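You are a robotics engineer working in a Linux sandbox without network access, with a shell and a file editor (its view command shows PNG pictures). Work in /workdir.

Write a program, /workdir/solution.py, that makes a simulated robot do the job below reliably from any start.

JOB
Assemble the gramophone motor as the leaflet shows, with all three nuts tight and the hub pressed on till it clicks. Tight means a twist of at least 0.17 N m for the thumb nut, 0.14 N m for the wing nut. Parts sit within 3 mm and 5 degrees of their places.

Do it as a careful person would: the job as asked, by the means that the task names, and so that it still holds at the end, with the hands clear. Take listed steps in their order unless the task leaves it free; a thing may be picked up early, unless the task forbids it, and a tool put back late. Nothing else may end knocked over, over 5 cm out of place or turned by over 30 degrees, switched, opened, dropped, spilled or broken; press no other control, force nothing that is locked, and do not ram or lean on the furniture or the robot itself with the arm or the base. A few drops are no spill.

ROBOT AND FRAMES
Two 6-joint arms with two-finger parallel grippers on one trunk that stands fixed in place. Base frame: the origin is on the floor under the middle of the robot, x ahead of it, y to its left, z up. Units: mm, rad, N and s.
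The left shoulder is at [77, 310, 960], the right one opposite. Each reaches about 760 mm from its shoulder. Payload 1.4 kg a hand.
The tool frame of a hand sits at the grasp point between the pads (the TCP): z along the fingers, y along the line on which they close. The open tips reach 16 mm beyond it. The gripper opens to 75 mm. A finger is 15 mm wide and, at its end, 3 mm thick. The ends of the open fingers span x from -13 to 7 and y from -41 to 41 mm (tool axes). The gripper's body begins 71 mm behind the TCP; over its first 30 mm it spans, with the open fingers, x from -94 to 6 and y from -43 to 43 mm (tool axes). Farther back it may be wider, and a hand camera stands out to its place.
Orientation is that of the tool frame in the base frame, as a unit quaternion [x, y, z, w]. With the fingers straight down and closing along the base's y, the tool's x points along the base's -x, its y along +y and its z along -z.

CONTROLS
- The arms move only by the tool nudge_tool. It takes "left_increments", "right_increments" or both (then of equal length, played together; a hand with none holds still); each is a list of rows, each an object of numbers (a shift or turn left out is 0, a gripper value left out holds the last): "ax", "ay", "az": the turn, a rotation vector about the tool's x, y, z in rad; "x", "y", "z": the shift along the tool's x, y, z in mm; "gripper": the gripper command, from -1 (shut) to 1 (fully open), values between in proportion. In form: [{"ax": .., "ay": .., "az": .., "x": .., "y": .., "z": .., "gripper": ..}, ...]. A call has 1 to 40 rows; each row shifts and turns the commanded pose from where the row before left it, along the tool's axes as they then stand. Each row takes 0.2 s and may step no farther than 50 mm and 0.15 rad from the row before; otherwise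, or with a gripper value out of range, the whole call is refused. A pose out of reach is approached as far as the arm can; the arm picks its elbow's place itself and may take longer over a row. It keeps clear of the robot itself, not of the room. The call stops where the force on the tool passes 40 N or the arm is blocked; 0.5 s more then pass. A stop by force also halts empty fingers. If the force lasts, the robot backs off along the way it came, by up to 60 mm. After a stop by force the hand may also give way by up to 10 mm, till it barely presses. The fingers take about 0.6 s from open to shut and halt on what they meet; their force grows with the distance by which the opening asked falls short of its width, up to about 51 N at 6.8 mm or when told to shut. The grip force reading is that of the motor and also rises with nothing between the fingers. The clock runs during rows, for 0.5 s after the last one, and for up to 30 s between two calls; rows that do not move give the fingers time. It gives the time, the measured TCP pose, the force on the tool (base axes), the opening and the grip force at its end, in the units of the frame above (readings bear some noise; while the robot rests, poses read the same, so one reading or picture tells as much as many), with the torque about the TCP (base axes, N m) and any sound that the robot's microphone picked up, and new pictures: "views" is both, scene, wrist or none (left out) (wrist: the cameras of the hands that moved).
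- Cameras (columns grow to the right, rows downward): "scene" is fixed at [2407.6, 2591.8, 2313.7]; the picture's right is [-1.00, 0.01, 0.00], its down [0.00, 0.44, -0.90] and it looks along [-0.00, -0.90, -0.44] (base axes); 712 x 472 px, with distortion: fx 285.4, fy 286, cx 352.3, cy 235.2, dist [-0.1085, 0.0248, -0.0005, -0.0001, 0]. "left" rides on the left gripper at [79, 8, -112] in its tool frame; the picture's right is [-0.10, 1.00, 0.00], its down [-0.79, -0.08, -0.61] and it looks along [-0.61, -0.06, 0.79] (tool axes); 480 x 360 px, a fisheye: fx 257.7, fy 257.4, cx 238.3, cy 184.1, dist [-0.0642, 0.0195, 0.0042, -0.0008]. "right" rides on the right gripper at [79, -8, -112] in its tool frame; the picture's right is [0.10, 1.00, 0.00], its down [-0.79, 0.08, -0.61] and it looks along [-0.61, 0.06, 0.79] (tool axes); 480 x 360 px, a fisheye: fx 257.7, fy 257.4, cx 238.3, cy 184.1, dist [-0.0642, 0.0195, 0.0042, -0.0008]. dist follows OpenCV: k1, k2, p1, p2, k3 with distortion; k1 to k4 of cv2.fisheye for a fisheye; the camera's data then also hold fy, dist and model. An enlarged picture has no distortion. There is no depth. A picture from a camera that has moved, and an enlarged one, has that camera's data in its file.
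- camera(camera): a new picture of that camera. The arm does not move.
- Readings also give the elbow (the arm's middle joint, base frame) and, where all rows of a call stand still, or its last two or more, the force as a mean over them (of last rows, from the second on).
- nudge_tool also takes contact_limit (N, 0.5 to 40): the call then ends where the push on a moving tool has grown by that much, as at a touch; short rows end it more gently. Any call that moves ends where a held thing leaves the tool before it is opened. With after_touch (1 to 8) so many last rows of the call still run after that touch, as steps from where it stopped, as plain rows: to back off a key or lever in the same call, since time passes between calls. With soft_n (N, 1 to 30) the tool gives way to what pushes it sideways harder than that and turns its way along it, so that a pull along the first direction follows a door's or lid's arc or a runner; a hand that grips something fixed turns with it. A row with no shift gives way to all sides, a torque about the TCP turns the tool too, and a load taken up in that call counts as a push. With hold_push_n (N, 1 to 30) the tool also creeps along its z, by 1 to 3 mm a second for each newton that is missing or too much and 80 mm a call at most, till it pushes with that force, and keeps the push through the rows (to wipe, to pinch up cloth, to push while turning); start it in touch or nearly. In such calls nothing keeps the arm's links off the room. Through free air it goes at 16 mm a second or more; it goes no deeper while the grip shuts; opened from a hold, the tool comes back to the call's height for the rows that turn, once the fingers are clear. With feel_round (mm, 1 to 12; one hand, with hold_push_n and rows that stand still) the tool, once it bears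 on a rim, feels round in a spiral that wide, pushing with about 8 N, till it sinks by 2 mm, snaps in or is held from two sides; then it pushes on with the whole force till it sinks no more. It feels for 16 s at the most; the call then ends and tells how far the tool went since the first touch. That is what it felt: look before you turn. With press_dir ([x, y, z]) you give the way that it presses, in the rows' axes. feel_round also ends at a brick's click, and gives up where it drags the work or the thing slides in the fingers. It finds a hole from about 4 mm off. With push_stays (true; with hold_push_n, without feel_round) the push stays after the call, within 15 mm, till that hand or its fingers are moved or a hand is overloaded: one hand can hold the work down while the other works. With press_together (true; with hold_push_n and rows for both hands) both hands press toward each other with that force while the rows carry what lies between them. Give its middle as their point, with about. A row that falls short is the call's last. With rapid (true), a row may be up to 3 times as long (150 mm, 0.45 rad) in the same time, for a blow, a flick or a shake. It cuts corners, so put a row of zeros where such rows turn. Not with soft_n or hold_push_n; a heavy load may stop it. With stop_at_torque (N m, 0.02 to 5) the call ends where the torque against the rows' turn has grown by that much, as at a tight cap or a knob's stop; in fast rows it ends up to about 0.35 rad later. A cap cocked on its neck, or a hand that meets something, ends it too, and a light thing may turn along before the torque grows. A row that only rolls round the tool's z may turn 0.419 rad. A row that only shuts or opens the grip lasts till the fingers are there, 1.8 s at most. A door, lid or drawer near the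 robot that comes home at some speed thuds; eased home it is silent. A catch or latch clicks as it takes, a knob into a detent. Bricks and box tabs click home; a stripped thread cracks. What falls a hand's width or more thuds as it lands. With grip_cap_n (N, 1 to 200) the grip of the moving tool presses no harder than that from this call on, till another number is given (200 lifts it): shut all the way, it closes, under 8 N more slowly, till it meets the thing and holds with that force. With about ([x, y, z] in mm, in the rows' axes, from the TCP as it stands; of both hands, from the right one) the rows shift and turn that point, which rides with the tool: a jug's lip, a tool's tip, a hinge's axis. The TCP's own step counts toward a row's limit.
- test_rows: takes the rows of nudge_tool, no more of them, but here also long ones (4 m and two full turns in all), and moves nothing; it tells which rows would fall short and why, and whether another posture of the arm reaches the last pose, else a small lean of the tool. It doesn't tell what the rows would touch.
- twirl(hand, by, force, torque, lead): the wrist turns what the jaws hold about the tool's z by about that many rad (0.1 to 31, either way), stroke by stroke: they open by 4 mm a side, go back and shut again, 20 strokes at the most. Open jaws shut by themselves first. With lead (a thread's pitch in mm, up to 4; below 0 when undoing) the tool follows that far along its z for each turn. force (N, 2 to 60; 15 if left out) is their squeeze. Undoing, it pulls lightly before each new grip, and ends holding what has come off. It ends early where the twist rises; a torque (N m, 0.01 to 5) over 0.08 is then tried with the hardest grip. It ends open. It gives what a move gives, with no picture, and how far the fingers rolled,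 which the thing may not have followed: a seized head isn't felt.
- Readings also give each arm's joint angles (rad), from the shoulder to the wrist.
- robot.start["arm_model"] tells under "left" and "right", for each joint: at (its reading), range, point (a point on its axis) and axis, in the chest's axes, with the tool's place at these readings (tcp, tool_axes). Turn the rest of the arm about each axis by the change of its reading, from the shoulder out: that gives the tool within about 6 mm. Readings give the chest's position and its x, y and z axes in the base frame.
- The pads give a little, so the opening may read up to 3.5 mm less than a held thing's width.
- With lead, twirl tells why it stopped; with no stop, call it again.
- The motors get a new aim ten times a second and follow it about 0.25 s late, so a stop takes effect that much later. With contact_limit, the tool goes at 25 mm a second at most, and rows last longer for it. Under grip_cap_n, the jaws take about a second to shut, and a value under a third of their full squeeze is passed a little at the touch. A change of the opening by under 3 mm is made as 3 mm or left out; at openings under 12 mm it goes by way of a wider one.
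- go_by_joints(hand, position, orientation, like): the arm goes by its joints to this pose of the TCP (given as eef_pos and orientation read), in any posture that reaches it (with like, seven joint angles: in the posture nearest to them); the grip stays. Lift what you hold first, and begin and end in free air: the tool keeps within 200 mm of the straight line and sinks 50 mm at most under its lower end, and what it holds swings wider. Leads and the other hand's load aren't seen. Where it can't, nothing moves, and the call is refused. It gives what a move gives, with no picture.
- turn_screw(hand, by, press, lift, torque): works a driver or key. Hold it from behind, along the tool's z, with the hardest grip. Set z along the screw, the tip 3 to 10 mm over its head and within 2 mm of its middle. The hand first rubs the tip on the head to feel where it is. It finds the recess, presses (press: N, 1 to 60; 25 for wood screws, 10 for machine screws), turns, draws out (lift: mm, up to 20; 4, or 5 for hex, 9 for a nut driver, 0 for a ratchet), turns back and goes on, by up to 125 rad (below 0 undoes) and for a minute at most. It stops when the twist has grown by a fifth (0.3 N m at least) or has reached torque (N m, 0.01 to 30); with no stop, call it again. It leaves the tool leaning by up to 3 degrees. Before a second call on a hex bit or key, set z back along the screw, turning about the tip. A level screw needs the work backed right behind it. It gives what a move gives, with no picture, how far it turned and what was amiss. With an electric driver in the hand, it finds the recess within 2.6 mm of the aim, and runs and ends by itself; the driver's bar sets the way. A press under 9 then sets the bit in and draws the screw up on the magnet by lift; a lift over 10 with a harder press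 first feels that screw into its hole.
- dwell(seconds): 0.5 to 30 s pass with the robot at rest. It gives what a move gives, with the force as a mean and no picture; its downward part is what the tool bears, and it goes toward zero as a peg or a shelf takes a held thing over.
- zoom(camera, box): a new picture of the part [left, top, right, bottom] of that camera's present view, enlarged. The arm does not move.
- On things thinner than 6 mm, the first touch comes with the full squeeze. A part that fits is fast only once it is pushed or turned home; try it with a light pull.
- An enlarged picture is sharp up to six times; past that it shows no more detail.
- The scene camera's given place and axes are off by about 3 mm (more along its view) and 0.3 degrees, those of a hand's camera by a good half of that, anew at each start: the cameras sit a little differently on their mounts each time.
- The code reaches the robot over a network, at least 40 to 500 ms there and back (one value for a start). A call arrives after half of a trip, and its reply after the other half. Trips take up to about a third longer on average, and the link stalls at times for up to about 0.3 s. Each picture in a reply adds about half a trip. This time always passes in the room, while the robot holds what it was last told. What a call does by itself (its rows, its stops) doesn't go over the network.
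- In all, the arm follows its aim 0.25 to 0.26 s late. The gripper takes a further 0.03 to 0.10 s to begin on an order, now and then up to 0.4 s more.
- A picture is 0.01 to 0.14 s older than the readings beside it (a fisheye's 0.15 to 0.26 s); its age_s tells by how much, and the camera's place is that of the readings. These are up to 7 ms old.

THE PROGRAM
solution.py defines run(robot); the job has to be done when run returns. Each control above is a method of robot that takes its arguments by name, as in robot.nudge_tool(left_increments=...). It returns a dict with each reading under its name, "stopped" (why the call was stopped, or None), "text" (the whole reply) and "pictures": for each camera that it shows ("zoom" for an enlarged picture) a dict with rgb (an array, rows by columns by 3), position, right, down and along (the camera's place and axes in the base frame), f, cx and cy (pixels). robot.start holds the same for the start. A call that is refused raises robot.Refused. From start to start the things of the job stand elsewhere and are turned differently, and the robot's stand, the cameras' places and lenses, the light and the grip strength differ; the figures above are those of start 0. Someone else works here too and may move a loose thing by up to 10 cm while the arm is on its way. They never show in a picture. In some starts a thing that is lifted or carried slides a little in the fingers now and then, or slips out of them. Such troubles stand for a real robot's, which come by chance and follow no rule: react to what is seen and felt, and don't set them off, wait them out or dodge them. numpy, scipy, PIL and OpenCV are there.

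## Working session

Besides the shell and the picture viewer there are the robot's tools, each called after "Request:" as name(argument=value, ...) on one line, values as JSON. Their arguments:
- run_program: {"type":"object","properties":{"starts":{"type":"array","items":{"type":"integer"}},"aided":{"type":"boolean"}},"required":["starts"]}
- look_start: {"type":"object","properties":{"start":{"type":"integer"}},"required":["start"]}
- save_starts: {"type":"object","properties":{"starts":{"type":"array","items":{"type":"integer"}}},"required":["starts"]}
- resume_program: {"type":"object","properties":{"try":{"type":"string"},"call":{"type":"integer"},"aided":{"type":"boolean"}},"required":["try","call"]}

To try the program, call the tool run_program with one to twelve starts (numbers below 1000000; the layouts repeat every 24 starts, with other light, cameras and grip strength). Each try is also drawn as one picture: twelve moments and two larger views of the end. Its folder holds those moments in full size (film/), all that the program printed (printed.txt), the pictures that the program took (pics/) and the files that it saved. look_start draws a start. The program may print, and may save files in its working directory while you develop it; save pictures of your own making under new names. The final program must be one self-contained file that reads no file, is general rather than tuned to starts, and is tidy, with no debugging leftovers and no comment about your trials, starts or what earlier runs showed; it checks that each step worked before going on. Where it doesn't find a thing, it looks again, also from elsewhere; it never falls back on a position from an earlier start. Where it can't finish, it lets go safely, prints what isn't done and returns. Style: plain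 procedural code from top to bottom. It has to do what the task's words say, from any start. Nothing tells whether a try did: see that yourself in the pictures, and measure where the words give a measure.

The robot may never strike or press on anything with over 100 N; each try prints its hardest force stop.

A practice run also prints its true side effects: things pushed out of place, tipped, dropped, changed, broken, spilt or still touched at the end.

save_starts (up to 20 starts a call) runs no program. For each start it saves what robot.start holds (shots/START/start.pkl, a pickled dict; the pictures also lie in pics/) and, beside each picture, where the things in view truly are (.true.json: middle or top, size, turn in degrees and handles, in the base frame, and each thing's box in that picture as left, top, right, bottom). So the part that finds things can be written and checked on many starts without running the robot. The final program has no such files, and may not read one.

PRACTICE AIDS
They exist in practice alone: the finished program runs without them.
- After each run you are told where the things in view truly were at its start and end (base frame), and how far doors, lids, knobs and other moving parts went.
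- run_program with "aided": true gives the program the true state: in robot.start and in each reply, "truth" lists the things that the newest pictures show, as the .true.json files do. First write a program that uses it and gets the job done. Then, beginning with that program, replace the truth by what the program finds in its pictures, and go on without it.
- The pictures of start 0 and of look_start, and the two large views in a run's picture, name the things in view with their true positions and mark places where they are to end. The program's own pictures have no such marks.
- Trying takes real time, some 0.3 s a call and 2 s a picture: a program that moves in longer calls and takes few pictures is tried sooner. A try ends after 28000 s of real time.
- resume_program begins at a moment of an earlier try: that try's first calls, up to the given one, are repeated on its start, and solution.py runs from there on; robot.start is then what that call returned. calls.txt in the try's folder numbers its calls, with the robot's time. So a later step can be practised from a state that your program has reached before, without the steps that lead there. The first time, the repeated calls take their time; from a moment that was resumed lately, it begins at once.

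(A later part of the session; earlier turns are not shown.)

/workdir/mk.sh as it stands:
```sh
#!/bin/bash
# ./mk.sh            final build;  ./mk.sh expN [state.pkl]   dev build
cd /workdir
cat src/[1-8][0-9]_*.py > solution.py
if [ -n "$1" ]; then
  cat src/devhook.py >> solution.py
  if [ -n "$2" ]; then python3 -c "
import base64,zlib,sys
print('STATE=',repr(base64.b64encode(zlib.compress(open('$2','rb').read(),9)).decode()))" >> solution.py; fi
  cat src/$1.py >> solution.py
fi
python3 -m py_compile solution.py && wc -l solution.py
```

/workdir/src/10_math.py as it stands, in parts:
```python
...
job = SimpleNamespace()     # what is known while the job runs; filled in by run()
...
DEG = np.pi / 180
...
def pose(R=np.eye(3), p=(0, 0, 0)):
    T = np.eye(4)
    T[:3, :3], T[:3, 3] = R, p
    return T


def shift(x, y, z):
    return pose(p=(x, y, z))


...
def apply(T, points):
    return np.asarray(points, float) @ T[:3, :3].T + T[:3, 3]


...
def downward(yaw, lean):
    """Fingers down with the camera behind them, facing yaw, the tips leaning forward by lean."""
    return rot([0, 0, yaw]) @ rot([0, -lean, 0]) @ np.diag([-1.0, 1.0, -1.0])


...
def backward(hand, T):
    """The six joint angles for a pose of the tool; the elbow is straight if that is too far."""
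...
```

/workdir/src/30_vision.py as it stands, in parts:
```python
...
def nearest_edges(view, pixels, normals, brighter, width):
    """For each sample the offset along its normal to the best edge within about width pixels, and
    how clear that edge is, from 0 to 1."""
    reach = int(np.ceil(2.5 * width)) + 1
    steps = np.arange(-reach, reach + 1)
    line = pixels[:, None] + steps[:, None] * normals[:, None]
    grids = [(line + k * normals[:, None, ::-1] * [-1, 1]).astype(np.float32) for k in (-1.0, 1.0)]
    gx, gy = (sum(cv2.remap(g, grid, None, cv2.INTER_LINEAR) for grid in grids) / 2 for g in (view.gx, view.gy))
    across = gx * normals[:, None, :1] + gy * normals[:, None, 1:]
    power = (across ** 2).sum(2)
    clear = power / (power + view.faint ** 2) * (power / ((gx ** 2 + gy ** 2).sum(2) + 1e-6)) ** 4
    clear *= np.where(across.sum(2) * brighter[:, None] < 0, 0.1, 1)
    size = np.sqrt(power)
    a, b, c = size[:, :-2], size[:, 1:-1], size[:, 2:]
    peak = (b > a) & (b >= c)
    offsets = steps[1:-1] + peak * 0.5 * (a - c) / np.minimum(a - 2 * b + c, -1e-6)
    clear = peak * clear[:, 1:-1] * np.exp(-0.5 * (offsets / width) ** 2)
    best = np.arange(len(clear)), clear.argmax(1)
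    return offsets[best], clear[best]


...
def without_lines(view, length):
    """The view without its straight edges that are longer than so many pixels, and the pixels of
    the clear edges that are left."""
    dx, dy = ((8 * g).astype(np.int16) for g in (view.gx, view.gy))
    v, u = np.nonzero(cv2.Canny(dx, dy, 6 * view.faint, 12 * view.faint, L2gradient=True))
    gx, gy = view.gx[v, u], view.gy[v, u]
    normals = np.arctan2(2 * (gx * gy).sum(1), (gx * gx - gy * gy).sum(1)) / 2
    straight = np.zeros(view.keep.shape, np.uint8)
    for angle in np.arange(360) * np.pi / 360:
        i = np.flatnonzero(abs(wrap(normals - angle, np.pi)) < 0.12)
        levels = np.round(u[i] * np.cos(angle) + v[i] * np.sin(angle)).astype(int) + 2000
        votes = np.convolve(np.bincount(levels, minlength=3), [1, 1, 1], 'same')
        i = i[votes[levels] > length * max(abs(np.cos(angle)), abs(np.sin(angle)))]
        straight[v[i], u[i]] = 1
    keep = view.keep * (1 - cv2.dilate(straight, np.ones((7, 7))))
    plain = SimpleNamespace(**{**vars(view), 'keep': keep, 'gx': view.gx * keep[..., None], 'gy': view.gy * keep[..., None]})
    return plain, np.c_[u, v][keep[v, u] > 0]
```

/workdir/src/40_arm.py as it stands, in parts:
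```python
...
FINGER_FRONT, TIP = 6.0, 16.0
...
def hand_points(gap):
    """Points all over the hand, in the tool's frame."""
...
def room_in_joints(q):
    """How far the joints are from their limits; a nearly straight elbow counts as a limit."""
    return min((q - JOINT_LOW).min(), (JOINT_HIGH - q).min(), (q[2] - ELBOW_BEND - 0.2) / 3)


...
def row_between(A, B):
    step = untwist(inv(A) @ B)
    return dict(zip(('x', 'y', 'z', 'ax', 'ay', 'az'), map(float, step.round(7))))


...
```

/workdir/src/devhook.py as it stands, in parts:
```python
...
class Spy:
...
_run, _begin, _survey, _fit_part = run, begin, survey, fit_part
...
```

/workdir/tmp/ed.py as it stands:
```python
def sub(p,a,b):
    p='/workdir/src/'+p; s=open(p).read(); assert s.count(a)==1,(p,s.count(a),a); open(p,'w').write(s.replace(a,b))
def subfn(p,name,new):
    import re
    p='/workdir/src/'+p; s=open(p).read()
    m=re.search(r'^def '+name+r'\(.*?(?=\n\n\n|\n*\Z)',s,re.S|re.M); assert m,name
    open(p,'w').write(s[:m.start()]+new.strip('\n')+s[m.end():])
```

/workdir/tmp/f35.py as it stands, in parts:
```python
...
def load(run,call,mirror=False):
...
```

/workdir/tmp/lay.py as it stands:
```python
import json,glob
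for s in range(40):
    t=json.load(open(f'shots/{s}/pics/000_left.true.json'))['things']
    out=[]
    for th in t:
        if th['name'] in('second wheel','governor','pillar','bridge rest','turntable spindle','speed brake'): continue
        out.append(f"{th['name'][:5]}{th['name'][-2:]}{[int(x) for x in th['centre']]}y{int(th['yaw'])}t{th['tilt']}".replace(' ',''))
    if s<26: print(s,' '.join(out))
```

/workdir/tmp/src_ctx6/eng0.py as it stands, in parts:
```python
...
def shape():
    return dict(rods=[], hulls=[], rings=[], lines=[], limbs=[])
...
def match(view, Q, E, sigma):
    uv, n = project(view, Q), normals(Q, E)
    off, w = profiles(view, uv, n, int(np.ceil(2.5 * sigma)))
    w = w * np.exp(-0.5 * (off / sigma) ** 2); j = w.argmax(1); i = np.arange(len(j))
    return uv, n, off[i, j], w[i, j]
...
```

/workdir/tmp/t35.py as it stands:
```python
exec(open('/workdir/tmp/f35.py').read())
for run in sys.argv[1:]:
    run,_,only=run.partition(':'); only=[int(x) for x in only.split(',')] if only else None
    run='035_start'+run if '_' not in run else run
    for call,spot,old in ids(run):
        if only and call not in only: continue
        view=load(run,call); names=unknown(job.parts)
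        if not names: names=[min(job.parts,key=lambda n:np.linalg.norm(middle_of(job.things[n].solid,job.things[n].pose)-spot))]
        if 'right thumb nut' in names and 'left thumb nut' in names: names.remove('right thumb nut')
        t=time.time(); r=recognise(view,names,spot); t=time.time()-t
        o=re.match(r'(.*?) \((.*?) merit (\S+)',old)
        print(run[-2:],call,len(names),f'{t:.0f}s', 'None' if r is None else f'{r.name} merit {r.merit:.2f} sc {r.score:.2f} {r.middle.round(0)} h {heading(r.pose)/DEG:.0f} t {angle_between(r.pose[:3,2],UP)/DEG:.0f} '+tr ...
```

View /workdir/tmp/m.jpg

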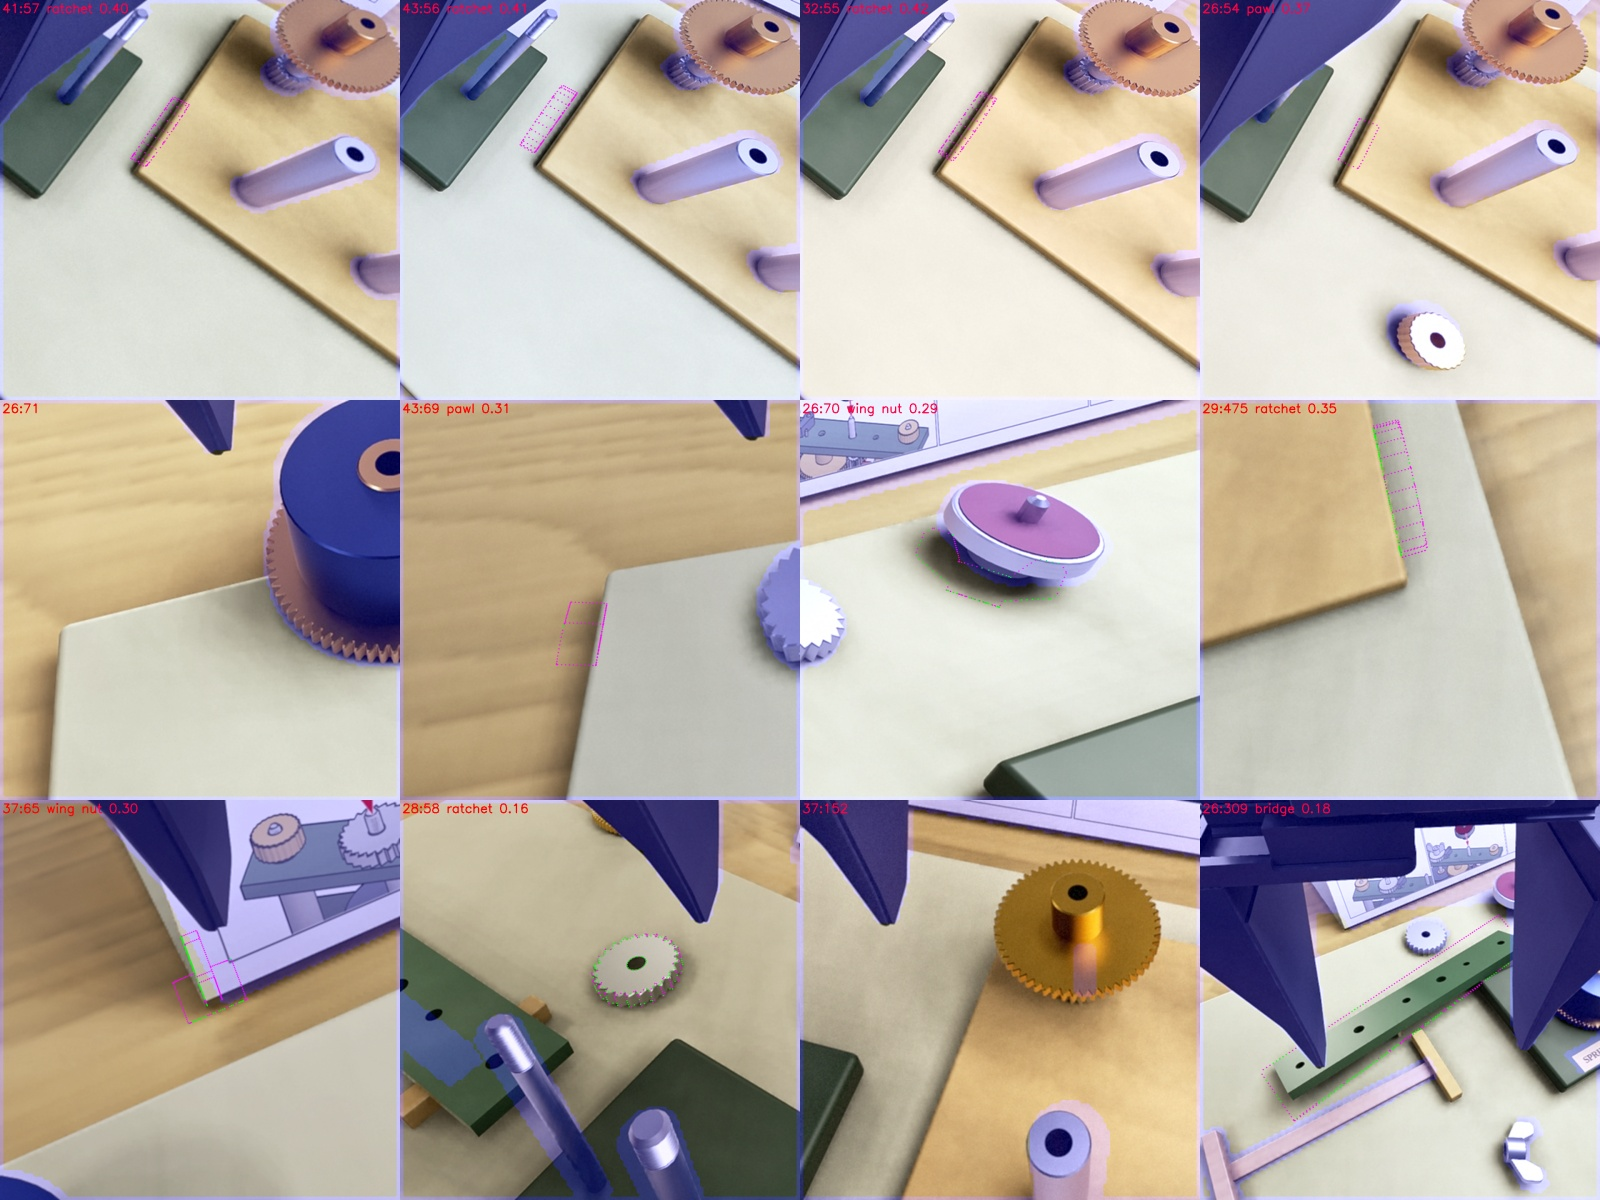

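```bash
cd /workdir && python3 - <<'E'
exec(open('tmp/ed.py').read())
sub('30_vision.py',"""    clear *= np.where(across.sum(2) * brighter[:, None] < 0, 0.1, 1)
""","""    clear *= np.where(across.sum(2) * brighter[:, None] < 0, 0.1, 1)
    clear *= cv2.remap(view.keep, line.astype(np.float32), None, cv2.INTER_NEAREST)
""")
sub('30_vision.py',"""    plain = SimpleNamespace(**{**vars(view), 'keep': keep, 'gx': view.gx * keep[..., None], 'gy': view.gy * keep[..., None]})
    return plain, np.c_[u, v][keep[v, u] > 0]""","""    return SimpleNamespace(**{**vars(view), 'keep': keep}), np.c_[u, v][keep[v, u] > 0]""")
E
cat > tmp/cmp35.py <<'E'
import re,sys
good=[];bad=[]
for f in sys.argv[1:]:
  for l in open(f):
    m=re.match(r'(\d+) (\d+) \d+ \d+s (.*?) merit (\S+) sc (\S+) \[.*?\] h (\S+) t (\S+) (d \[(.*?)\] yaw (\S+) tilt (\S+)|unseen)',l)
    if not m: continue
    d=[abs(float(x)) for x in m[9].split()] if m[9] else [99]
    ok=max(d)<10
    tag=f'{m[1]}:{m[2]}:{m[3].replace("left ","").replace("right ","")[:5]}'
    if ok: good.append((float(m[4]),tag+('' if min(abs(float(m[7])-float(m[11])),abs(180-float(m[7])-float(m[11])) if m[3] in('wing nut',) else 99)<9 else f'!t{m[7]}/{m[11]}')))
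    else: bad.append((float(m[4]),tag))
print('true:',len(good),' '.join(f'{t}={m}' for m,t in sorted(good) if m<0.33 or '!' in t))
print('false:',len(bad),' '.join(f'{t}={m}' for m,t in sorted(bad,reverse=True) if m>0.15))
E
python3 tmp/cmp35.py tmp/o1.txt tmp/o2.txt
export OMP_NUM_THREADS=1; (timeout 570 python3 tmp/t35.py 29 26 41 47 > tmp/o1.txt 2>&1 &) ; timeout 570 python3 tmp/t35.py 43 28 37 32 > tmp/o2.txt 2>&1;  python3 tmp/cmp35.py tmp/o1.txt tmp/o2.txt
```

```text
true: 142 32:277:brake!t96/112=-0.03 41:65:ratch!t48/23=0.02 26:51:pawl=0.11 32:293:brake!t81/112=0.12 28:58:ratch=0.16 28:59:wing =0.17 41:52:thumb!t90/28=0.17 32:302:brake=0.19 26:150:secon=0.2 41:53:thumb!t41/28=0.21 26:157:secon=0.22 32:224:brake=0.25 47:53:pawl=0.25 32:323:brake!t99/112=0.26 37:62:hub=0.28 28:65:ratch=0.3 28:72:barre=0.3 43:52:thumb!t41/30=0.3 37:154:secon=0.31 41:63:barre=0.31 28:52:pawl=0.32 32:259:brake=0.32 32:287:brake=0.32 41:54:thumb=0.32 32:337:brake!t93/112=0.34 43:51:thumb!t10/0=0.45
false: 145 32:55:ratch=0.42 43:56:ratch=0.41 41:57:ratch=0.4 47:59:ratch=0.39 26:54:pawl=0.37 29:475:ratch=0.35 29:513:ratch=0.33 28:55:ratch=0.32 43:69:pawl=0.31 29:57:thumb=0.31 37:65:wing =0.3 32:239:brake=0.3 26:70:wing =0.29 43:57:pawl=0.28 32:299:brake=0.28 32:289:brake=0.28 32:281:brake=0.28 32:264:brake=0.28 28:49:pawl=0.28 37:68:thumb=0.27 32:318:brake=0.27 32:261:brake=0.27 41:47:pawl=0.26 32:253:brake=0.26 32:231:brake=0.26 32:226:brake=0.26 32:225:brake=0.25 29:467:ratch=0.25 37:55:ratch=0.24 32:70:pawl=0.24 32:292:brake=0.24 32:260:brake=0.24 47:55:thumb=0.23 29:464:ratch=0.23 26:55:pawl=0.23 29:512:ratch=0.22 32:330:brake=0.2 32:309:brake=0.2 29:507:ratch=0.2 29:47:hub=0.2 32:328:brake=0.19 32:325:brake=0.19 43:68:wing =0.18 32:324:brake=0.18 32:294:brake=0.18 32:266:brake=0.18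 29:492:ratch=0.18 29:481:ratch=0.18 26:309:bridg=0.18 37:57:ratch=0.17 32:57:pawl=0.17 32:319:brake=0.17 29:71:thumb=0.17 29:51:thumb=0.17 26:72:pawl=0.17 26:302:bridg=0.17 26:301:bridg=0.17 32:69:pawl=0.16 32:64:pawl=0.16 32:288:brake=0.16 32:240:brake=0.16 29:515:ratch=0.16 29:505:ratch=0.16 26:62:pawl=0.16
true: 146 26:51:pawl!t90/0=-0.05 41:65:ratch!t48/23=0.06 32:293:brake!t81/112=0.1 26:150:secon=0.14 28:58:ratch=0.14 28:59:wing =0.15 32:277:brake!t96/112=0.15 32:302:brake=0.17 37:62:hub=0.17 26:309:bridg=0.18 41:52:thumb!t90/28=0.18 26:157:secon=0.2 41:53:thumb!t41/28=0.2 32:224:brake=0.24 28:65:ratch=0.25 47:53:pawl=0.25 28:72:barre=0.26 32:323:brake!t99/112=0.26 32:344:brake!t103/112=0.26 43:52:thumb!t41/30=0.27 41:63:barre=0.29 26:140:secon=0.3 37:154:secon=0.3 32:287:brake=0.31 41:54:thumb=0.31 26:78:barre=0.32 28:52:pawl!t180/0=0.32 32:337:brake!t93/112=0.33 43:51:thumb!t10/0=0.43
false: 58 29:475:ratch=0.35 26:70:wing =0.29 37:65:wing =0.27 43:68:wing =0.23 28:49:ratch=0.2 29:483:ratch=0.19 29:482:ratch=0.19 26:62:pawl=0.18 29:51:thumb=0.17 26:301:bridg=0.17 32:240:brake=0.16 29:469:ratch=0.16 26:302:bridg=0.16
```

```bash
cd /workdir && cat tmp/r1.py; python3 tmp/r1.py; python3 tmp/lay.py | head -24
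```

```text
exec(open('/workdir/tmp/dev.py').read())
job.things=make_parts()
for n,t in job.things.items():
    t0=time.time(); print(n,[(s.round(2).tolist(),int(np.degrees(angle_between(s,-UP))),k) for s,k in rests(n)],len(own_grips(n)),f'{time.time()-t0:.1f}')
barrel [([0.0, 0.0, -1.0], 0, 6), ([0.0, 0.0, 1.0], 179, 6), ([-0.15, -0.95, 0.28], 106, 1)] 111 0.1
spindle [([0.85, 0.43, 0.29], 107, 6), ([0.72, 0.11, -0.69], 46, 1)] 87 0.1
second wheel [([0.0, -0.0, 1.0], 179, 2), ([0.1, 0.62, 0.78], 141, 2), ([-0.14, 0.88, -0.46], 62, 6), ([0.0, 0.0, -1.0], 0, 1)] 101 0.1
governor [([0.97, -0.15, -0.21], 77, 6), ([-0.0, 0.0, 1.0], 179, 6)] 106 0.1
brake [([-1.0, 0.0, 0.06], 93, 6), ([1.0, -0.0, -0.1], 84, 6), ([0.0, 0.97, 0.23], 103, 4), ([-0.0, -0.97, 0.23], 103, 4), ([0.0, -0.0, -1.0], 0, 2), ([-0.0, -0.0, 1.0], 179, 0)] 141 0.1
left pillar [([0.99, 0.16, -0.0], 90, 6), ([0.0, 0.0, -1.0], 0, 1)] 72 0.0
right pillar [([0.99, 0.16, -0.0], 90, 6), ([0.0, 0.0, -1.0], 0, 1)] 72 0.0
bridge [([-0.0, -0.0, -1.0], 0, 6), ([-0.25, -0.02, 0.97], 165, 6), ([0.82, -0.0, 0.57], 125, 0), ([1.0, 0.0, 0.0], 90, 0), ([-1.0, 0.0, -0.0], 90, 0)] 92 0.1
left thumb nut [([-0.0, 0.0, 1.0], 179, 6), ([0.0, -0.0, -1.0], 0, 6), ([-0.89, -0.45, -0.0], 90, 2)] 72 0.1
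right thumb nut [([-0.0, 0.0, 1.0], 179, 6), ([0.0, -0.0, -1.0], 0, 6), ([-0.89, -0.45, -0.0], 90, 2)] 72 0.1
pawl [([0.11, 0.99, -0.0], 90, 6), ([0.18, -0.98, 0.0], 90, 6), ([-0.0, -0.0, -1.0], 0, 6), ([0.0, -0.0, 1.0], 179, 6)] 288 0.1
ratchet [([0.0, -0.0, 1.0], 179, 6), ([0.0, 0.0, -1.0], 0, 6), ([-0.99, 0.16, 0.0], 90, 0)] 72 0.0
wing nut [([-0.99, 0.16, 0.0], 90, 3), ([-0.85, 0.0, 0.53], 122, 0), ([0.0, 0.0, -1.0], 0, 6), ([-0.0, -0.0, 1.0], 179, 0)] 144 0.1
hub [([0.0, 0.0, -1.0], 0, 5), ([0.44, -0.07, 0.89], 153, 3), ([-0.49, 0.49, -0.72], 44, 0)] 94 0.1
0 sprinel[570,165,768]y-90t0 motorge[475,233,771]y-90t0 pawlwl[348,209,757]y122t0 ratchel[692,223,744]y-110t0 thumbut[395,201,759]y89t0 thumbut[331,-186,759]y10t0 wingut[340,34,760]y-109t90 turntub[622,67,768]y104t0 pegbrd[530,-295,767]y-90t0
1 sprinel[664,239,756]y113t0 motorge[475,233,771]y-90t0 pawlwl[361,141,757]y121t0 ratchel[558,176,756]y27t0 thumbut[344,-198,759]y-60t0 thumbut[367,208,759]y-106t0 wingut[314,-77,750]y-179t90 turntub[615,6,768]y-164t0 pegbrd[530,-295,767]y-90t0
2 sprinel[623,223,768]y45t0 motorge[475,183,771]y-90t0 pawlwl[341,-14,757]y74t0 ratchel[593,44,756]y-95t0 thumbut[411,-416,759]y-180t0 thumbut[411,-297,759]y-51t0 wingut[391,87,760]y-32t90 turntub[594,-62,768]y-126t0 motored[465,-85,804]y-90t0 repaird[475,-85,746]y-90t0
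3 sprinel[570,165,768]y-90t0 motorge[475,233,771]y-90t0 pawlwl[438,-280,757]y161t0 ratchel[700,216,744]y127t0 thumbut[413,145,759]y-148t0 thumbut[337,160,759]y165t0 wingut[396,262,760]y-128t90 turntub[555,301,768]y-33t0 pegbrd[530,-295,767]y-90t0
4 sprinel[651,140,763]y-109t12 motorge[475,133,771]y-90t0 pawlwl[341,-98,757]y-80t0 ratchel[542,34,756]y171t0 thumbut[422,-470,759]y100t0 thumbut[398,-413,759]y-27t0 wingut[390,159,760]y77t90 turntub[587,-78,768]y28t0 motored[465,-135,804]y-90t0
5 sprinel[570,115,768]y-90t0 motorge[475,183,771]y-90t0 pawlwl[311,-9,745]y88t0 ratchel[537,218,756]y5t0 thumbut[372,134,759]y75t0 thumbut[328,-47,759]y124t0 wingut[352,-225,760]y-26t90 turntub[594,-11,768]y95t0 pegbrd[530,-345,767]y-90t0
6 sprinel[574,250,768]y-11t0 motorge[475,283,771]y-90t0 pawlwl[311,13,743]y-77t90 ratchel[689,275,744]y91t0 thumbut[367,-255,759]y0t0 thumbut[313,177,750]y157t33 wingut[371,99,760]y-80t90 turntub[581,164,768]y-78t0 motored[465,15,804]y-90t0 repaird[475,15,746]y-90t0
7 sprinel[599,173,768]y8t0 motorge[475,233,771]y-90t0 pawlwl[316,19,745]y81t90 ratchel[699,238,744]y111t0 thumbut[364,135,759]y-159t0 thumbut[409,-283,759]y-120t0 wingut[406,175,760]y-2t90 turntub[590,2,768]y57t0 motored[465,-35,804]y-90t0
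8 sprinel[570,165,768]y-90t0 motorge[475,233,771]y-90t0 pawlwl[404,189,757]y-29t0 ratchel[555,300,756]y-121t0 thumbut[430,-353,759]y-115t0 thumbut[296,-253,747]y25t180 wingut[339,1,760]y-144t90 turntub[620,66,768]y-178t0 motored[465,-35,804]y-90t0
9 sprinel[570,165,768]y-90t0 motorge[475,233,771]y-90t0 pawlwl[370,135,757]y3t0 ratchel[745,270,744]y108t0 thumbut[395,-352,759]y158t0 thumbut[314,136,750]y12t32 wingut[354,-177,760]y-125t90 turntub[613,49,768]y-24t0 motored[465,-35,804]y-90t0
10 sprinel[601,170,768]y150t0 motorge[475,233,771]y-90t0 pawlwl[311,-188,745]y-146t0 ratchel[583,294,756]y17t0 thumbut[355,-186,759]y-142t0 thumbut[412,-356,759]y-109t0 wingut[309,-39,749]y-161t90 turntub[604,36,768]y-109t0 motored[465,-35,804]y-90t0
11 sprinel[668,274,756]y92t0 motorge[475,283,771]y-90t0 pawlwl[368,199,757]y100t0 ratchel[549,207,756]y25t0 thumbut[375,57,759]y-71t0 thumbut[326,10,759]y-167t0 wingut[361,279,760]y102t90 turntub[640,350,756]y-4t0 motored[465,15,804]y-90t0
12 sprinel[651,207,763]y138t12 motorge[475,183,771]y-90t0 pawlwl[333,-203,757]y134t0 ratchel[548,140,756]y-134t0 thumbut[399,-323,759]y-12t0 thumbut[388,-277,759]y-153t0 wingut[315,105,750]y3t89 turntub[621,5,768]y-75t0 pegbrd[530,-345,767]y-90t0
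13 sprinel[572,185,768]y44t0 motorge[475,233,771]y-90t0 pawlwl[378,-245,757]y-55t0 ratchel[601,26,756]y115t0 thumbut[412,253,759]y-28t0 thumbut[431,-284,759]y-73t0 wingut[353,182,760]y145t90 turntub[645,306,756]y-58t0 pegbrd[530,-295,767]y-90t0
14 sprinel[570,215,768]y-90t0 motorge[475,283,771]y-90t0 pawlwl[407,170,757]y56t0 ratchel[682,262,744]y86t0 thumbut[350,-122,759]y-19t0 thumbut[414,220,759]y35t0 wingut[345,18,760]y-109t90 turntub[588,30,768]y-84t0 pegbrd[530,-245,767]y-90t0
15 sprinel[668,251,756]y-97t0 motorge[475,233,771]y-90t0 pawlwl[375,-289,757]y180t0 ratchel[552,182,756]y90t0 thumbut[336,-157,759]y122t0 thumbut[427,-237,759]y9t0 wingut[331,-85,760]y65t90 turntub[604,-1,768]y-159t0 motored[465,-35,804]y-90t0
16 sprinel[596,240,768]y-122t0 motorge[475,333,771]y-90t0 pawlwl[397,393,757]y65t0 ratchel[619,396,756]y178t0 thumbut[334,-94,759]y97t0 thumbut[339,-198,759]y9t0 wingut[532,445,760]y-100t90 turntub[589,134,768]y-173t0 motored[465,65,804]y-90t0
17 sprinel[585,179,768]y77t0 motorge[475,233,771]y-90t0 pawlwl[311,-191,745]y150t0 ratchel[638,296,751]y2t23 thumbut[313,-70,749]y165t28 thumbut[315,-113,751]y21t51 wingut[332,-27,760]y-164t90 turntub[575,65,768]y-90t0 motored[465,-35,804]y-90t0
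18 sprinel[570,251,768]y135t0 motorge[475,333,771]y-90t0 pawlwl[341,-26,757]y169t0 ratchel[623,359,756]y-59t0 thumbut[384,243,759]y156t0 thumbut[364,-216,759]y149t0 wingut[352,143,760]y-11t90 turntub[616,149,768]y69t0 motored[465,65,804]y-90t0 repaird[475,65,746]y-90t0
19 sprinel[586,156,768]y-80t0 motorge[475,233,771]y-90t0 pawlwl[413,137,757]y-8t0 ratchel[598,298,756]y-13t0 thumbut[314,-82,750]y16t30 thumbut[334,-274,759]y6t0 wingut[403,188,760]y157t90 turntub[583,7,768]y178t0 motored[465,-35,804]y-90t0
20 sprinel[570,115,768]y-90t0 motorge[475,183,771]y-90t0 pawlwl[416,-367,757]y-180t0 ratchel[717,190,744]y-26t0 thumbut[326,-57,759]y-62t0 thumbut[390,87,759]y-85t0 wingut[318,-295,750]y136t74 turntub[572,-25,768]y-169t0 pegbrd[530,-345,767]y-90t0
21 sprinel[577,148,768]y17t0 motorge[475,233,771]y-90t0 pawlwl[310,-72,745]y-99t0 ratchel[576,282,756]y28t0 thumbut[412,-250,759]y44t0 thumbut[358,-280,759]y156t0 wingut[291,-177,747]y82t122 turntub[620,32,768]y-77t0 motored[465,-35,804]y-90t0
22 sprinel[582,112,768]y129t0 motorge[475,233,771]y-90t0 pawlwl[314,-244,743]y-71t90 ratchel[637,235,751]y-139t24 thumbut[312,-23,747]y-179t0 thumbut[410,-259,759]y-45t0 wingut[314,87,750]y-151t99 turntub[609,-11,768]y138t0 motored[465,-35,804]y-90t0
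23 sprinel[582,178,768]y2t0 motorge[475,233,771]y-90t0 pawlwl[311,0,745]y76t0 ratchel[565,255,756]y-90t0 thumbut[381,-217,759]y80t0 thumbut[376,128,759]y-50t0 wingut[344,-171,760]y175t90 turntub[580,34,768]y-15t0 motored[465,-35,804]y-90t0 repaird[475,-35,746]y-90t0
```

```bash
cd /workdir && python3 - <<'E'
import json,glob
for s in range(0,12):
    j=json.load(open(f'shots/{s}/pics/000_scene.json')); print(s,j['position'])
t=json.load(open('shots/1/pics/000_scene.true.json'))
print({k:v for k,v in t.items() if k!='things'})
for x in t['things']: print({k:v for k,v in x.items() if k in('name','centre','size','top')})
E
grep -n "test_rows" src/exp*.py | head; ls runs/035_start29/film
```

```text
0 [2407.6, 2591.8, 2313.7]
1 [23.6, 5.0, 1492.9]
2 [2931.1, 2924.5, 2299.7]
3 [21.7, -8.3, 1491.1]
4 [2503.7, 2542.2, 2018.1]
5 [15.4, -19.5, 1487.4]
6 [2721.9, 3406.9, 2318.8]
7 [21.2, -5.9, 1490.4]
8 [21.4, -10.6, 1491.1]
9 [2311.0, 3013.8, 1806.4]
10 [20.7, -0.9, 1489.7]
11 [2611.4, 2605.7, 2231.6]
{'time_s': 0.0}
{'name': 'spring barrel', 'centre': [664.0, 239.0, 756.0], 'size': [70.0, 70.0, 32.0]}
{'name': 'second wheel', 'centre': [570.0, -220.0, 788.0], 'size': [54.0, 54.0, 56.0]}
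{'name': 'turntable spindle', 'centre': [570.0, -370.0, 805.0], 'size': [42.0, 42.0, 90.0]}
{'name': 'governor', 'centre': [570.0, -300.0, 789.0], 'size': [32.0, 32.0, 58.0]}
{'name': 'speed brake', 'centre': [497.0, -360.0, 790.0], 'size': [38.0, 23.0, 61.0]}
{'name': 'pillar', 'centre': [490.0, -235.0, 791.0], 'size': [16.0, 16.0, 62.0]}
{'name': 'pillar', 'centre': [490.0, -295.0, 791.0], 'size': [16.0, 16.0, 62.0]}
{'name': 'motor bridge', 'centre': [475.0, 233.0, 771.0], 'size': [232.0, 40.0, 19.0]}
{'name': 'pawl', 'centre': [361.0, 141.0, 757.0], 'size': [12.0, 26.0, 10.0]}
{'name': 'ratchet wheel', 'centre': [558.0, 176.0, 756.0], 'size': [37.0, 37.0, 8.0]}
{'name': 'thumb nut', 'centre': [344.0, -198.0, 759.0], 'size': [24.0, 24.0, 14.0]}
{'name': 'thumb nut', 'centre': [367.0, 208.0, 759.0], 'size': [24.0, 24.0, 14.0]}
{'name': 'wing nut', 'centre': [314.0, -77.0, 750.0], 'size': [42.0, 16.0, 22.0]}
{'name': 'turntable hub', 'centre': [615.0, 6.0, 768.0], 'size': [48.0, 48.0, 32.0]}
{'name': 'bridge rest', 'centre': [475.0, 233.0, 757.0], 'size': [170.0, 60.0, 10.0]}
{'name': 'peg board', 'centre': [530.0, -295.0, 767.0], 'size': [220.0, 140.0, 30.0]}
00_0s.png
01_47s.png
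02_75s.png
03_161s.png
04_207s.png
05_295s.png
06_372s.png
07_510s.png
08_629s.png
09_865s.png
10_1012s.png
11_1159s.png
```

```bash
cd /workdir && python3 - <<'E'
import cv2,numpy as np
a=cv2.imread('runs/035_start29/film/03_161s.png'); b=cv2.imread('shots/1/pics/000_scene.png'); c=cv2.imread('shots/4/pics/000_scene.png')
print(a.shape,b.shape,c.shape)
r=lambda x,h=600: cv2.resize(x,(x.shape[1]*h//x.shape[0],h),interpolation=cv2.INTER_CUBIC)
cv2.imwrite('tmp/m.jpg',np.hstack([r(a),r(b)]))
E
```

```text
(400, 640, 3) (472, 712, 3) (472, 712, 3)
```

View /workdir/tmp/m.jpg

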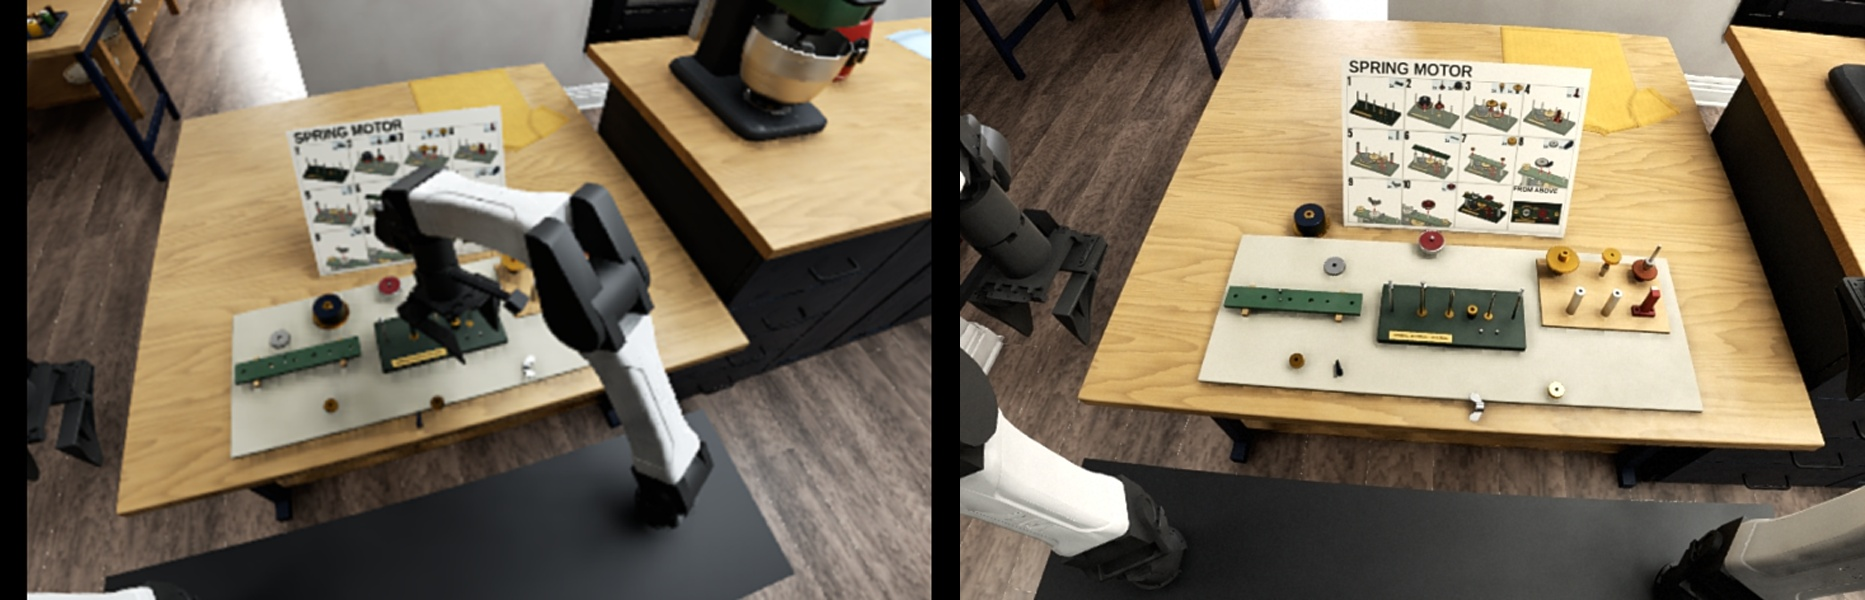

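```bash
cd /workdir && cat > src/exp22.py <<'E'
def run(robot):
    _begin(Spy(robot))
    for hand in ('left',):
        A = job.read_poses[hand]
        for x, y in ((311, 0), (311, 100), (311, -70), (290, 0)):
            b = np.arctan2(y - 300, x - 60)
            for yaw in (b, -0.4, 0, 0.4):
                out = []
                for lean in (15, 25, 35, 45):
                    T = pose(downward(yaw, lean * DEG), (x, y, 745)) @ shift(0, 0, -TIP)
                    q = backward(hand, T)
                    if room_in_joints(q) < 0: out.append(f'{lean}:limit'); continue
                    M = shift(60, 0, 150) @ T
                    r = job.robot.test_rows(**{hand + '_increments': [row_between(A, M), row_between(M, T)]})
                    P = apply(T, hand_points(30.0))
                    out.append(f'{lean}: minx {P[:,0].min():.0f} z {P[P[:,0].argmin(),2]:.0f} ' + r['text'][:160].replace('\n', ' '))
                print(x, y, round(yaw, 2), *out, sep='\n    ')
    job.robot.camera(camera='scene')
E
./mk.sh exp22
```

```text
2393 solution.py
```

Request:
run_program(starts=[1])

```text
start 1: the program ran to its end; ended at 22 s after 65 calls; force stops 0; side effects: none; picture: runs/036_start1/film.png
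truly, at the start (base frame, mm): spring barrel middle [664.0, 239.0, 756.0], turned 113.0 degrees; second wheel middle [570.0, -220.0, 788.0], turned -90.0 degrees; turntable spindle middle [570.0, -370.0, 805.0], turned -90.0 degrees; governor middle [570.0, -300.0, 789.0], turned -90.0 degrees; speed brake middle [497.0, -360.0, 790.0], turned -90.0 degrees; pillar middle [490.0, -235.0, 791.0], turned -90.0 degrees; pillar middle [490.0, -295.0, 791.0], turned -90.0 degrees; motor bridge middle [475.0, 233.0, 771.0], turned -90.0 degrees; pawl middle [361.0, 141.0, 757.0], turned 121.0 degrees; ratchet wheel middle [558.0, 176.0, 756.0], turned 27.0 degrees; thumb nut middle [344.0, -198.0, 759.0], turned -60.0 degrees; thumb nut middle [367.0, 208.0, 759.0], turned -106.0 degrees; wing nut middle [314.0, -77.0, 750.0], turned -179.0 degrees; turntable hub middle [615.0, 6.0, 768.0], turned -164.0 degrees; bridge rest middle [475.0, 233.0, 757.0], turned -90.0 degrees; peg board middle [530.0, -295.0, 767.0], turned -90.0 degrees
truly, at the end (base frame, mm): spring barrel middle [664.0, 239.0, 756.0], turned 113.0 degrees; second wheel middle [570.0, -220.0, 788.0], turned -90.0 degrees; turntable spindle middle [570.0, -370.0, 805.0], turned -90.0 degrees; governor middle [570.0, -300.0, 789.0], turned -90.0 degrees; speed brake middle [497.0, -360.0, 790.0], turned -90.0 degrees; pillar middle [490.0, -235.0, 791.0], turned -90.0 degrees; pillar middle [490.0, -295.0, 791.0], turned -90.0 degrees; motor bridge middle [475.0, 233.0, 771.0], turned -90.0 degrees; pawl middle [361.0, 141.0, 757.0], turned 121.0 degrees; ratchet wheel middle [558.0, 176.0, 756.0], turned 27.0 degrees; thumb nut middle [344.0, -198.0, 759.0], turned -60.0 degrees; thumb nut middle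 [367.0, 208.0, 759.0], turned -106.0 degrees; wing nut middle [314.0, -77.0, 750.0], turned -179.0 degrees; turntable hub middle [615.0, 6.0, 768.0], turned -164.0 degrees; bridge rest middle [475.0, 233.0, 757.0], turned -90.0 degrees; peg board middle [530.0, -295.0, 767.0], turned -90.0 degrees
45: minx 141 z 769 left hand would fall short: row 2 (row 2: the arm would meet the robot's body; short by 49.0 mm and 0.0 rad; no clear posture reaches the last pose from here; i
290
    0
    -0.92
    15: minx 188 z 853 every row is in reach
    25: minx 178 z 827 every row is in reach
    35: minx 170 z 799 every row is in reach
    45: minx 159 z 925 every row is in reach
290
    0
    -0.4
    15: minx 153 z 853 every row is in reach
    25: minx 138 z 827 left hand would fall short: row 2 (row 2: the arm would meet the robot's body; short by 32.0 mm and 0.0 rad; no clear posture reaches the last pose from here; i
    35: minx 127 z 799 left hand would fall short: row 2 (row 2: the arm would meet the robot's body; short by 62.0 mm and 0.0 rad; no clear posture reaches the last pose from here; i
    45: minx 120 z 769 left hand would fall short: row 2 (row 2: the arm would meet the robot's body; short by 85.0 mm and 0.0 rad; no clear posture reaches the last pose from here; i
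290
    0
    0
    15: minx 151 z 853 left hand would fall short: row 2 (row 2: the arm would meet the robot's body; short by 9.0 mm and 0.0 rad; no clear posture reaches the last pose from here; it
    25: minx 134 z 827 left hand would fall short: row 2 (row 2: the arm would meet the robot's body; short by 37.0 mm and 0.0 rad; no clear posture reaches the last pose from here; i
    35: minx 122 z 799 left hand would fall short: row 2 (row 2: the arm would meet the robot's body; short by 66.0 mm and 0.0 rad; no clear posture reaches the last pose from here; i
    45: minx 115 z 769 left hand would fall short: row 2 (row 2: the arm would meet the robot's body; short by 97.0 mm and 0.0 rad; no clear posture reaches the last pose from here)
290
    0
    0.4
    15: minx 153 z 853 left hand would fall short: row 2 (row 2: the arm would meet the robot's body; short by 4.0 mm and 0.0 rad; no clear posture reaches the last pose from here; it
    25: minx 138 z 827 left hand would fall short: row 2 (row 2: the arm would meet the robot's body; short by 32.0 mm and 0.0 rad; no clear posture reaches the last pose from here; i
    35: minx 127 z 799 left hand would fall short: row 2 (row 2: the arm would meet the robot's body; short by 62.0 mm and 0.0 rad; no clear posture reaches the last pose from here; i
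    45: minx 120 z 769 left hand would fall short: row 2 (row 2: the arm would meet the robot's body; short by 93.0 mm and 0.0 rad; no clear posture reaches the last pose from here; i
```

```bash
cd /workdir && tr '\n' ' ' < runs/036_start1/printed.txt | sed 's/left hand would fall short: row 2 (row 2: the arm would meet the robot.s body; short by/SHORT/g; s/ mm and 0.0 rad; no clear posture reaches the last pose from here[^ ]* [a-z]*//g; s/every row is in reach/ok/g; s/  */ /g' | sed 's/ \(311\|290\) /\n\1 /g' | cut -c1-330
```

```text
311 0 -0.87 15: minx 205 z 853 ok 25: minx 194 z 827 ok 35: minx 186 z 799 ok 45: minx 175 z 925 ok
311 0 -0.4 15: minx 174 z 853 ok 25: minx 159 z 827 ok 35: minx 148 z 799 SHORT 12.0 45: minx 141 z 769 SHORT 27.0
311 0 0 15: minx 172 z 853 ok 25: minx 155 z 827 SHORT 15.0 35: minx 143 z 799 SHORT 44.0 45: minx 136 z 769 SHORT 64.0
311 0 0.4 15: minx 174 z 853 ok 25: minx 159 z 827 ok 35: minx 148 z 799 SHORT 27.0 45: minx 141 z 769 SHORT 45.0
311 100 -0.67 15: minx 188 z 853 ok 25: minx 175 z 827 ok 35: minx 166 z 799 ok 45: minx 157 z 925 ok
311 100 -0.4 15: minx 174 z 853 ok 25: minx 159 z 827 ok 35: minx 148 z 799 SHORT 10.0 45: minx 141 z 769 SHORT 26.0
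311 100 0 15: minx 172 z 853 ok 25: minx 155 z 827 SHORT 13.0 35: minx 143 z 799 SHORT 43.0 45: minx 136 z 769 SHORT 64.0
311 100 0.4 15: minx 174 z 853 ok 25: minx 159 z 827 ok 35: minx 148 z 799 SHORT 26.0 45: minx 141 z 769 SHORT 44.0
311 -70 -0.97 15: minx 215 z 853 ok 25: minx 205 z 827 ok 35: minx 199 z 799 ok 45: minx 187 z 925 ok
311 -70 -0.4 15: minx 174 z 853 ok 25: minx 159 z 827 ok 35: minx 148 z 799 SHORT 17.0 45: minx 141 z 769 SHORT 34.0
311 -70 0 15: minx 172 z 853 ok 25: minx 155 z 827 SHORT 19.0 35: minx 143 z 799 SHORT 49.0 45: minx 136 z 769 SHORT 65.0
311 -70 0.4 15: minx 174 z 853 ok 25: minx 159 z 827 SHORT 4.0 mm and 0.0 rad; another posture of the arm reaches the last pose) 35: minx 148 z 799 SHORT 34.0 45: minx 141 z 769 SHORT 49.0
290 0 -0.92 15: minx 188 z 853 ok 25: minx 178 z 827 ok 35: minx 170 z 799 ok 45: minx 159 z 925 ok
290 0 -0.4 15: minx 153 z 853 ok 25: minx 138 z 827 SHORT 32.0 35: minx 127 z 799 SHORT 62.0 45: minx 120 z 769 SHORT 85.0
290 0 0 15: minx 151 z 853 SHORT 9.0 25: minx 134 z 827 SHORT 37.0 35: minx 122 z 799 SHORT 66.0 45: minx 115 z 769 SHORT 97.0290 0 0.4 15: minx 153 z 853 SHORT 4.0 25: minx 138 z 827 SHORT 32.0 35: minx 127 z 799 SHORT 62.0 45: minx 120 z 769 SHORT 93.0 
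```

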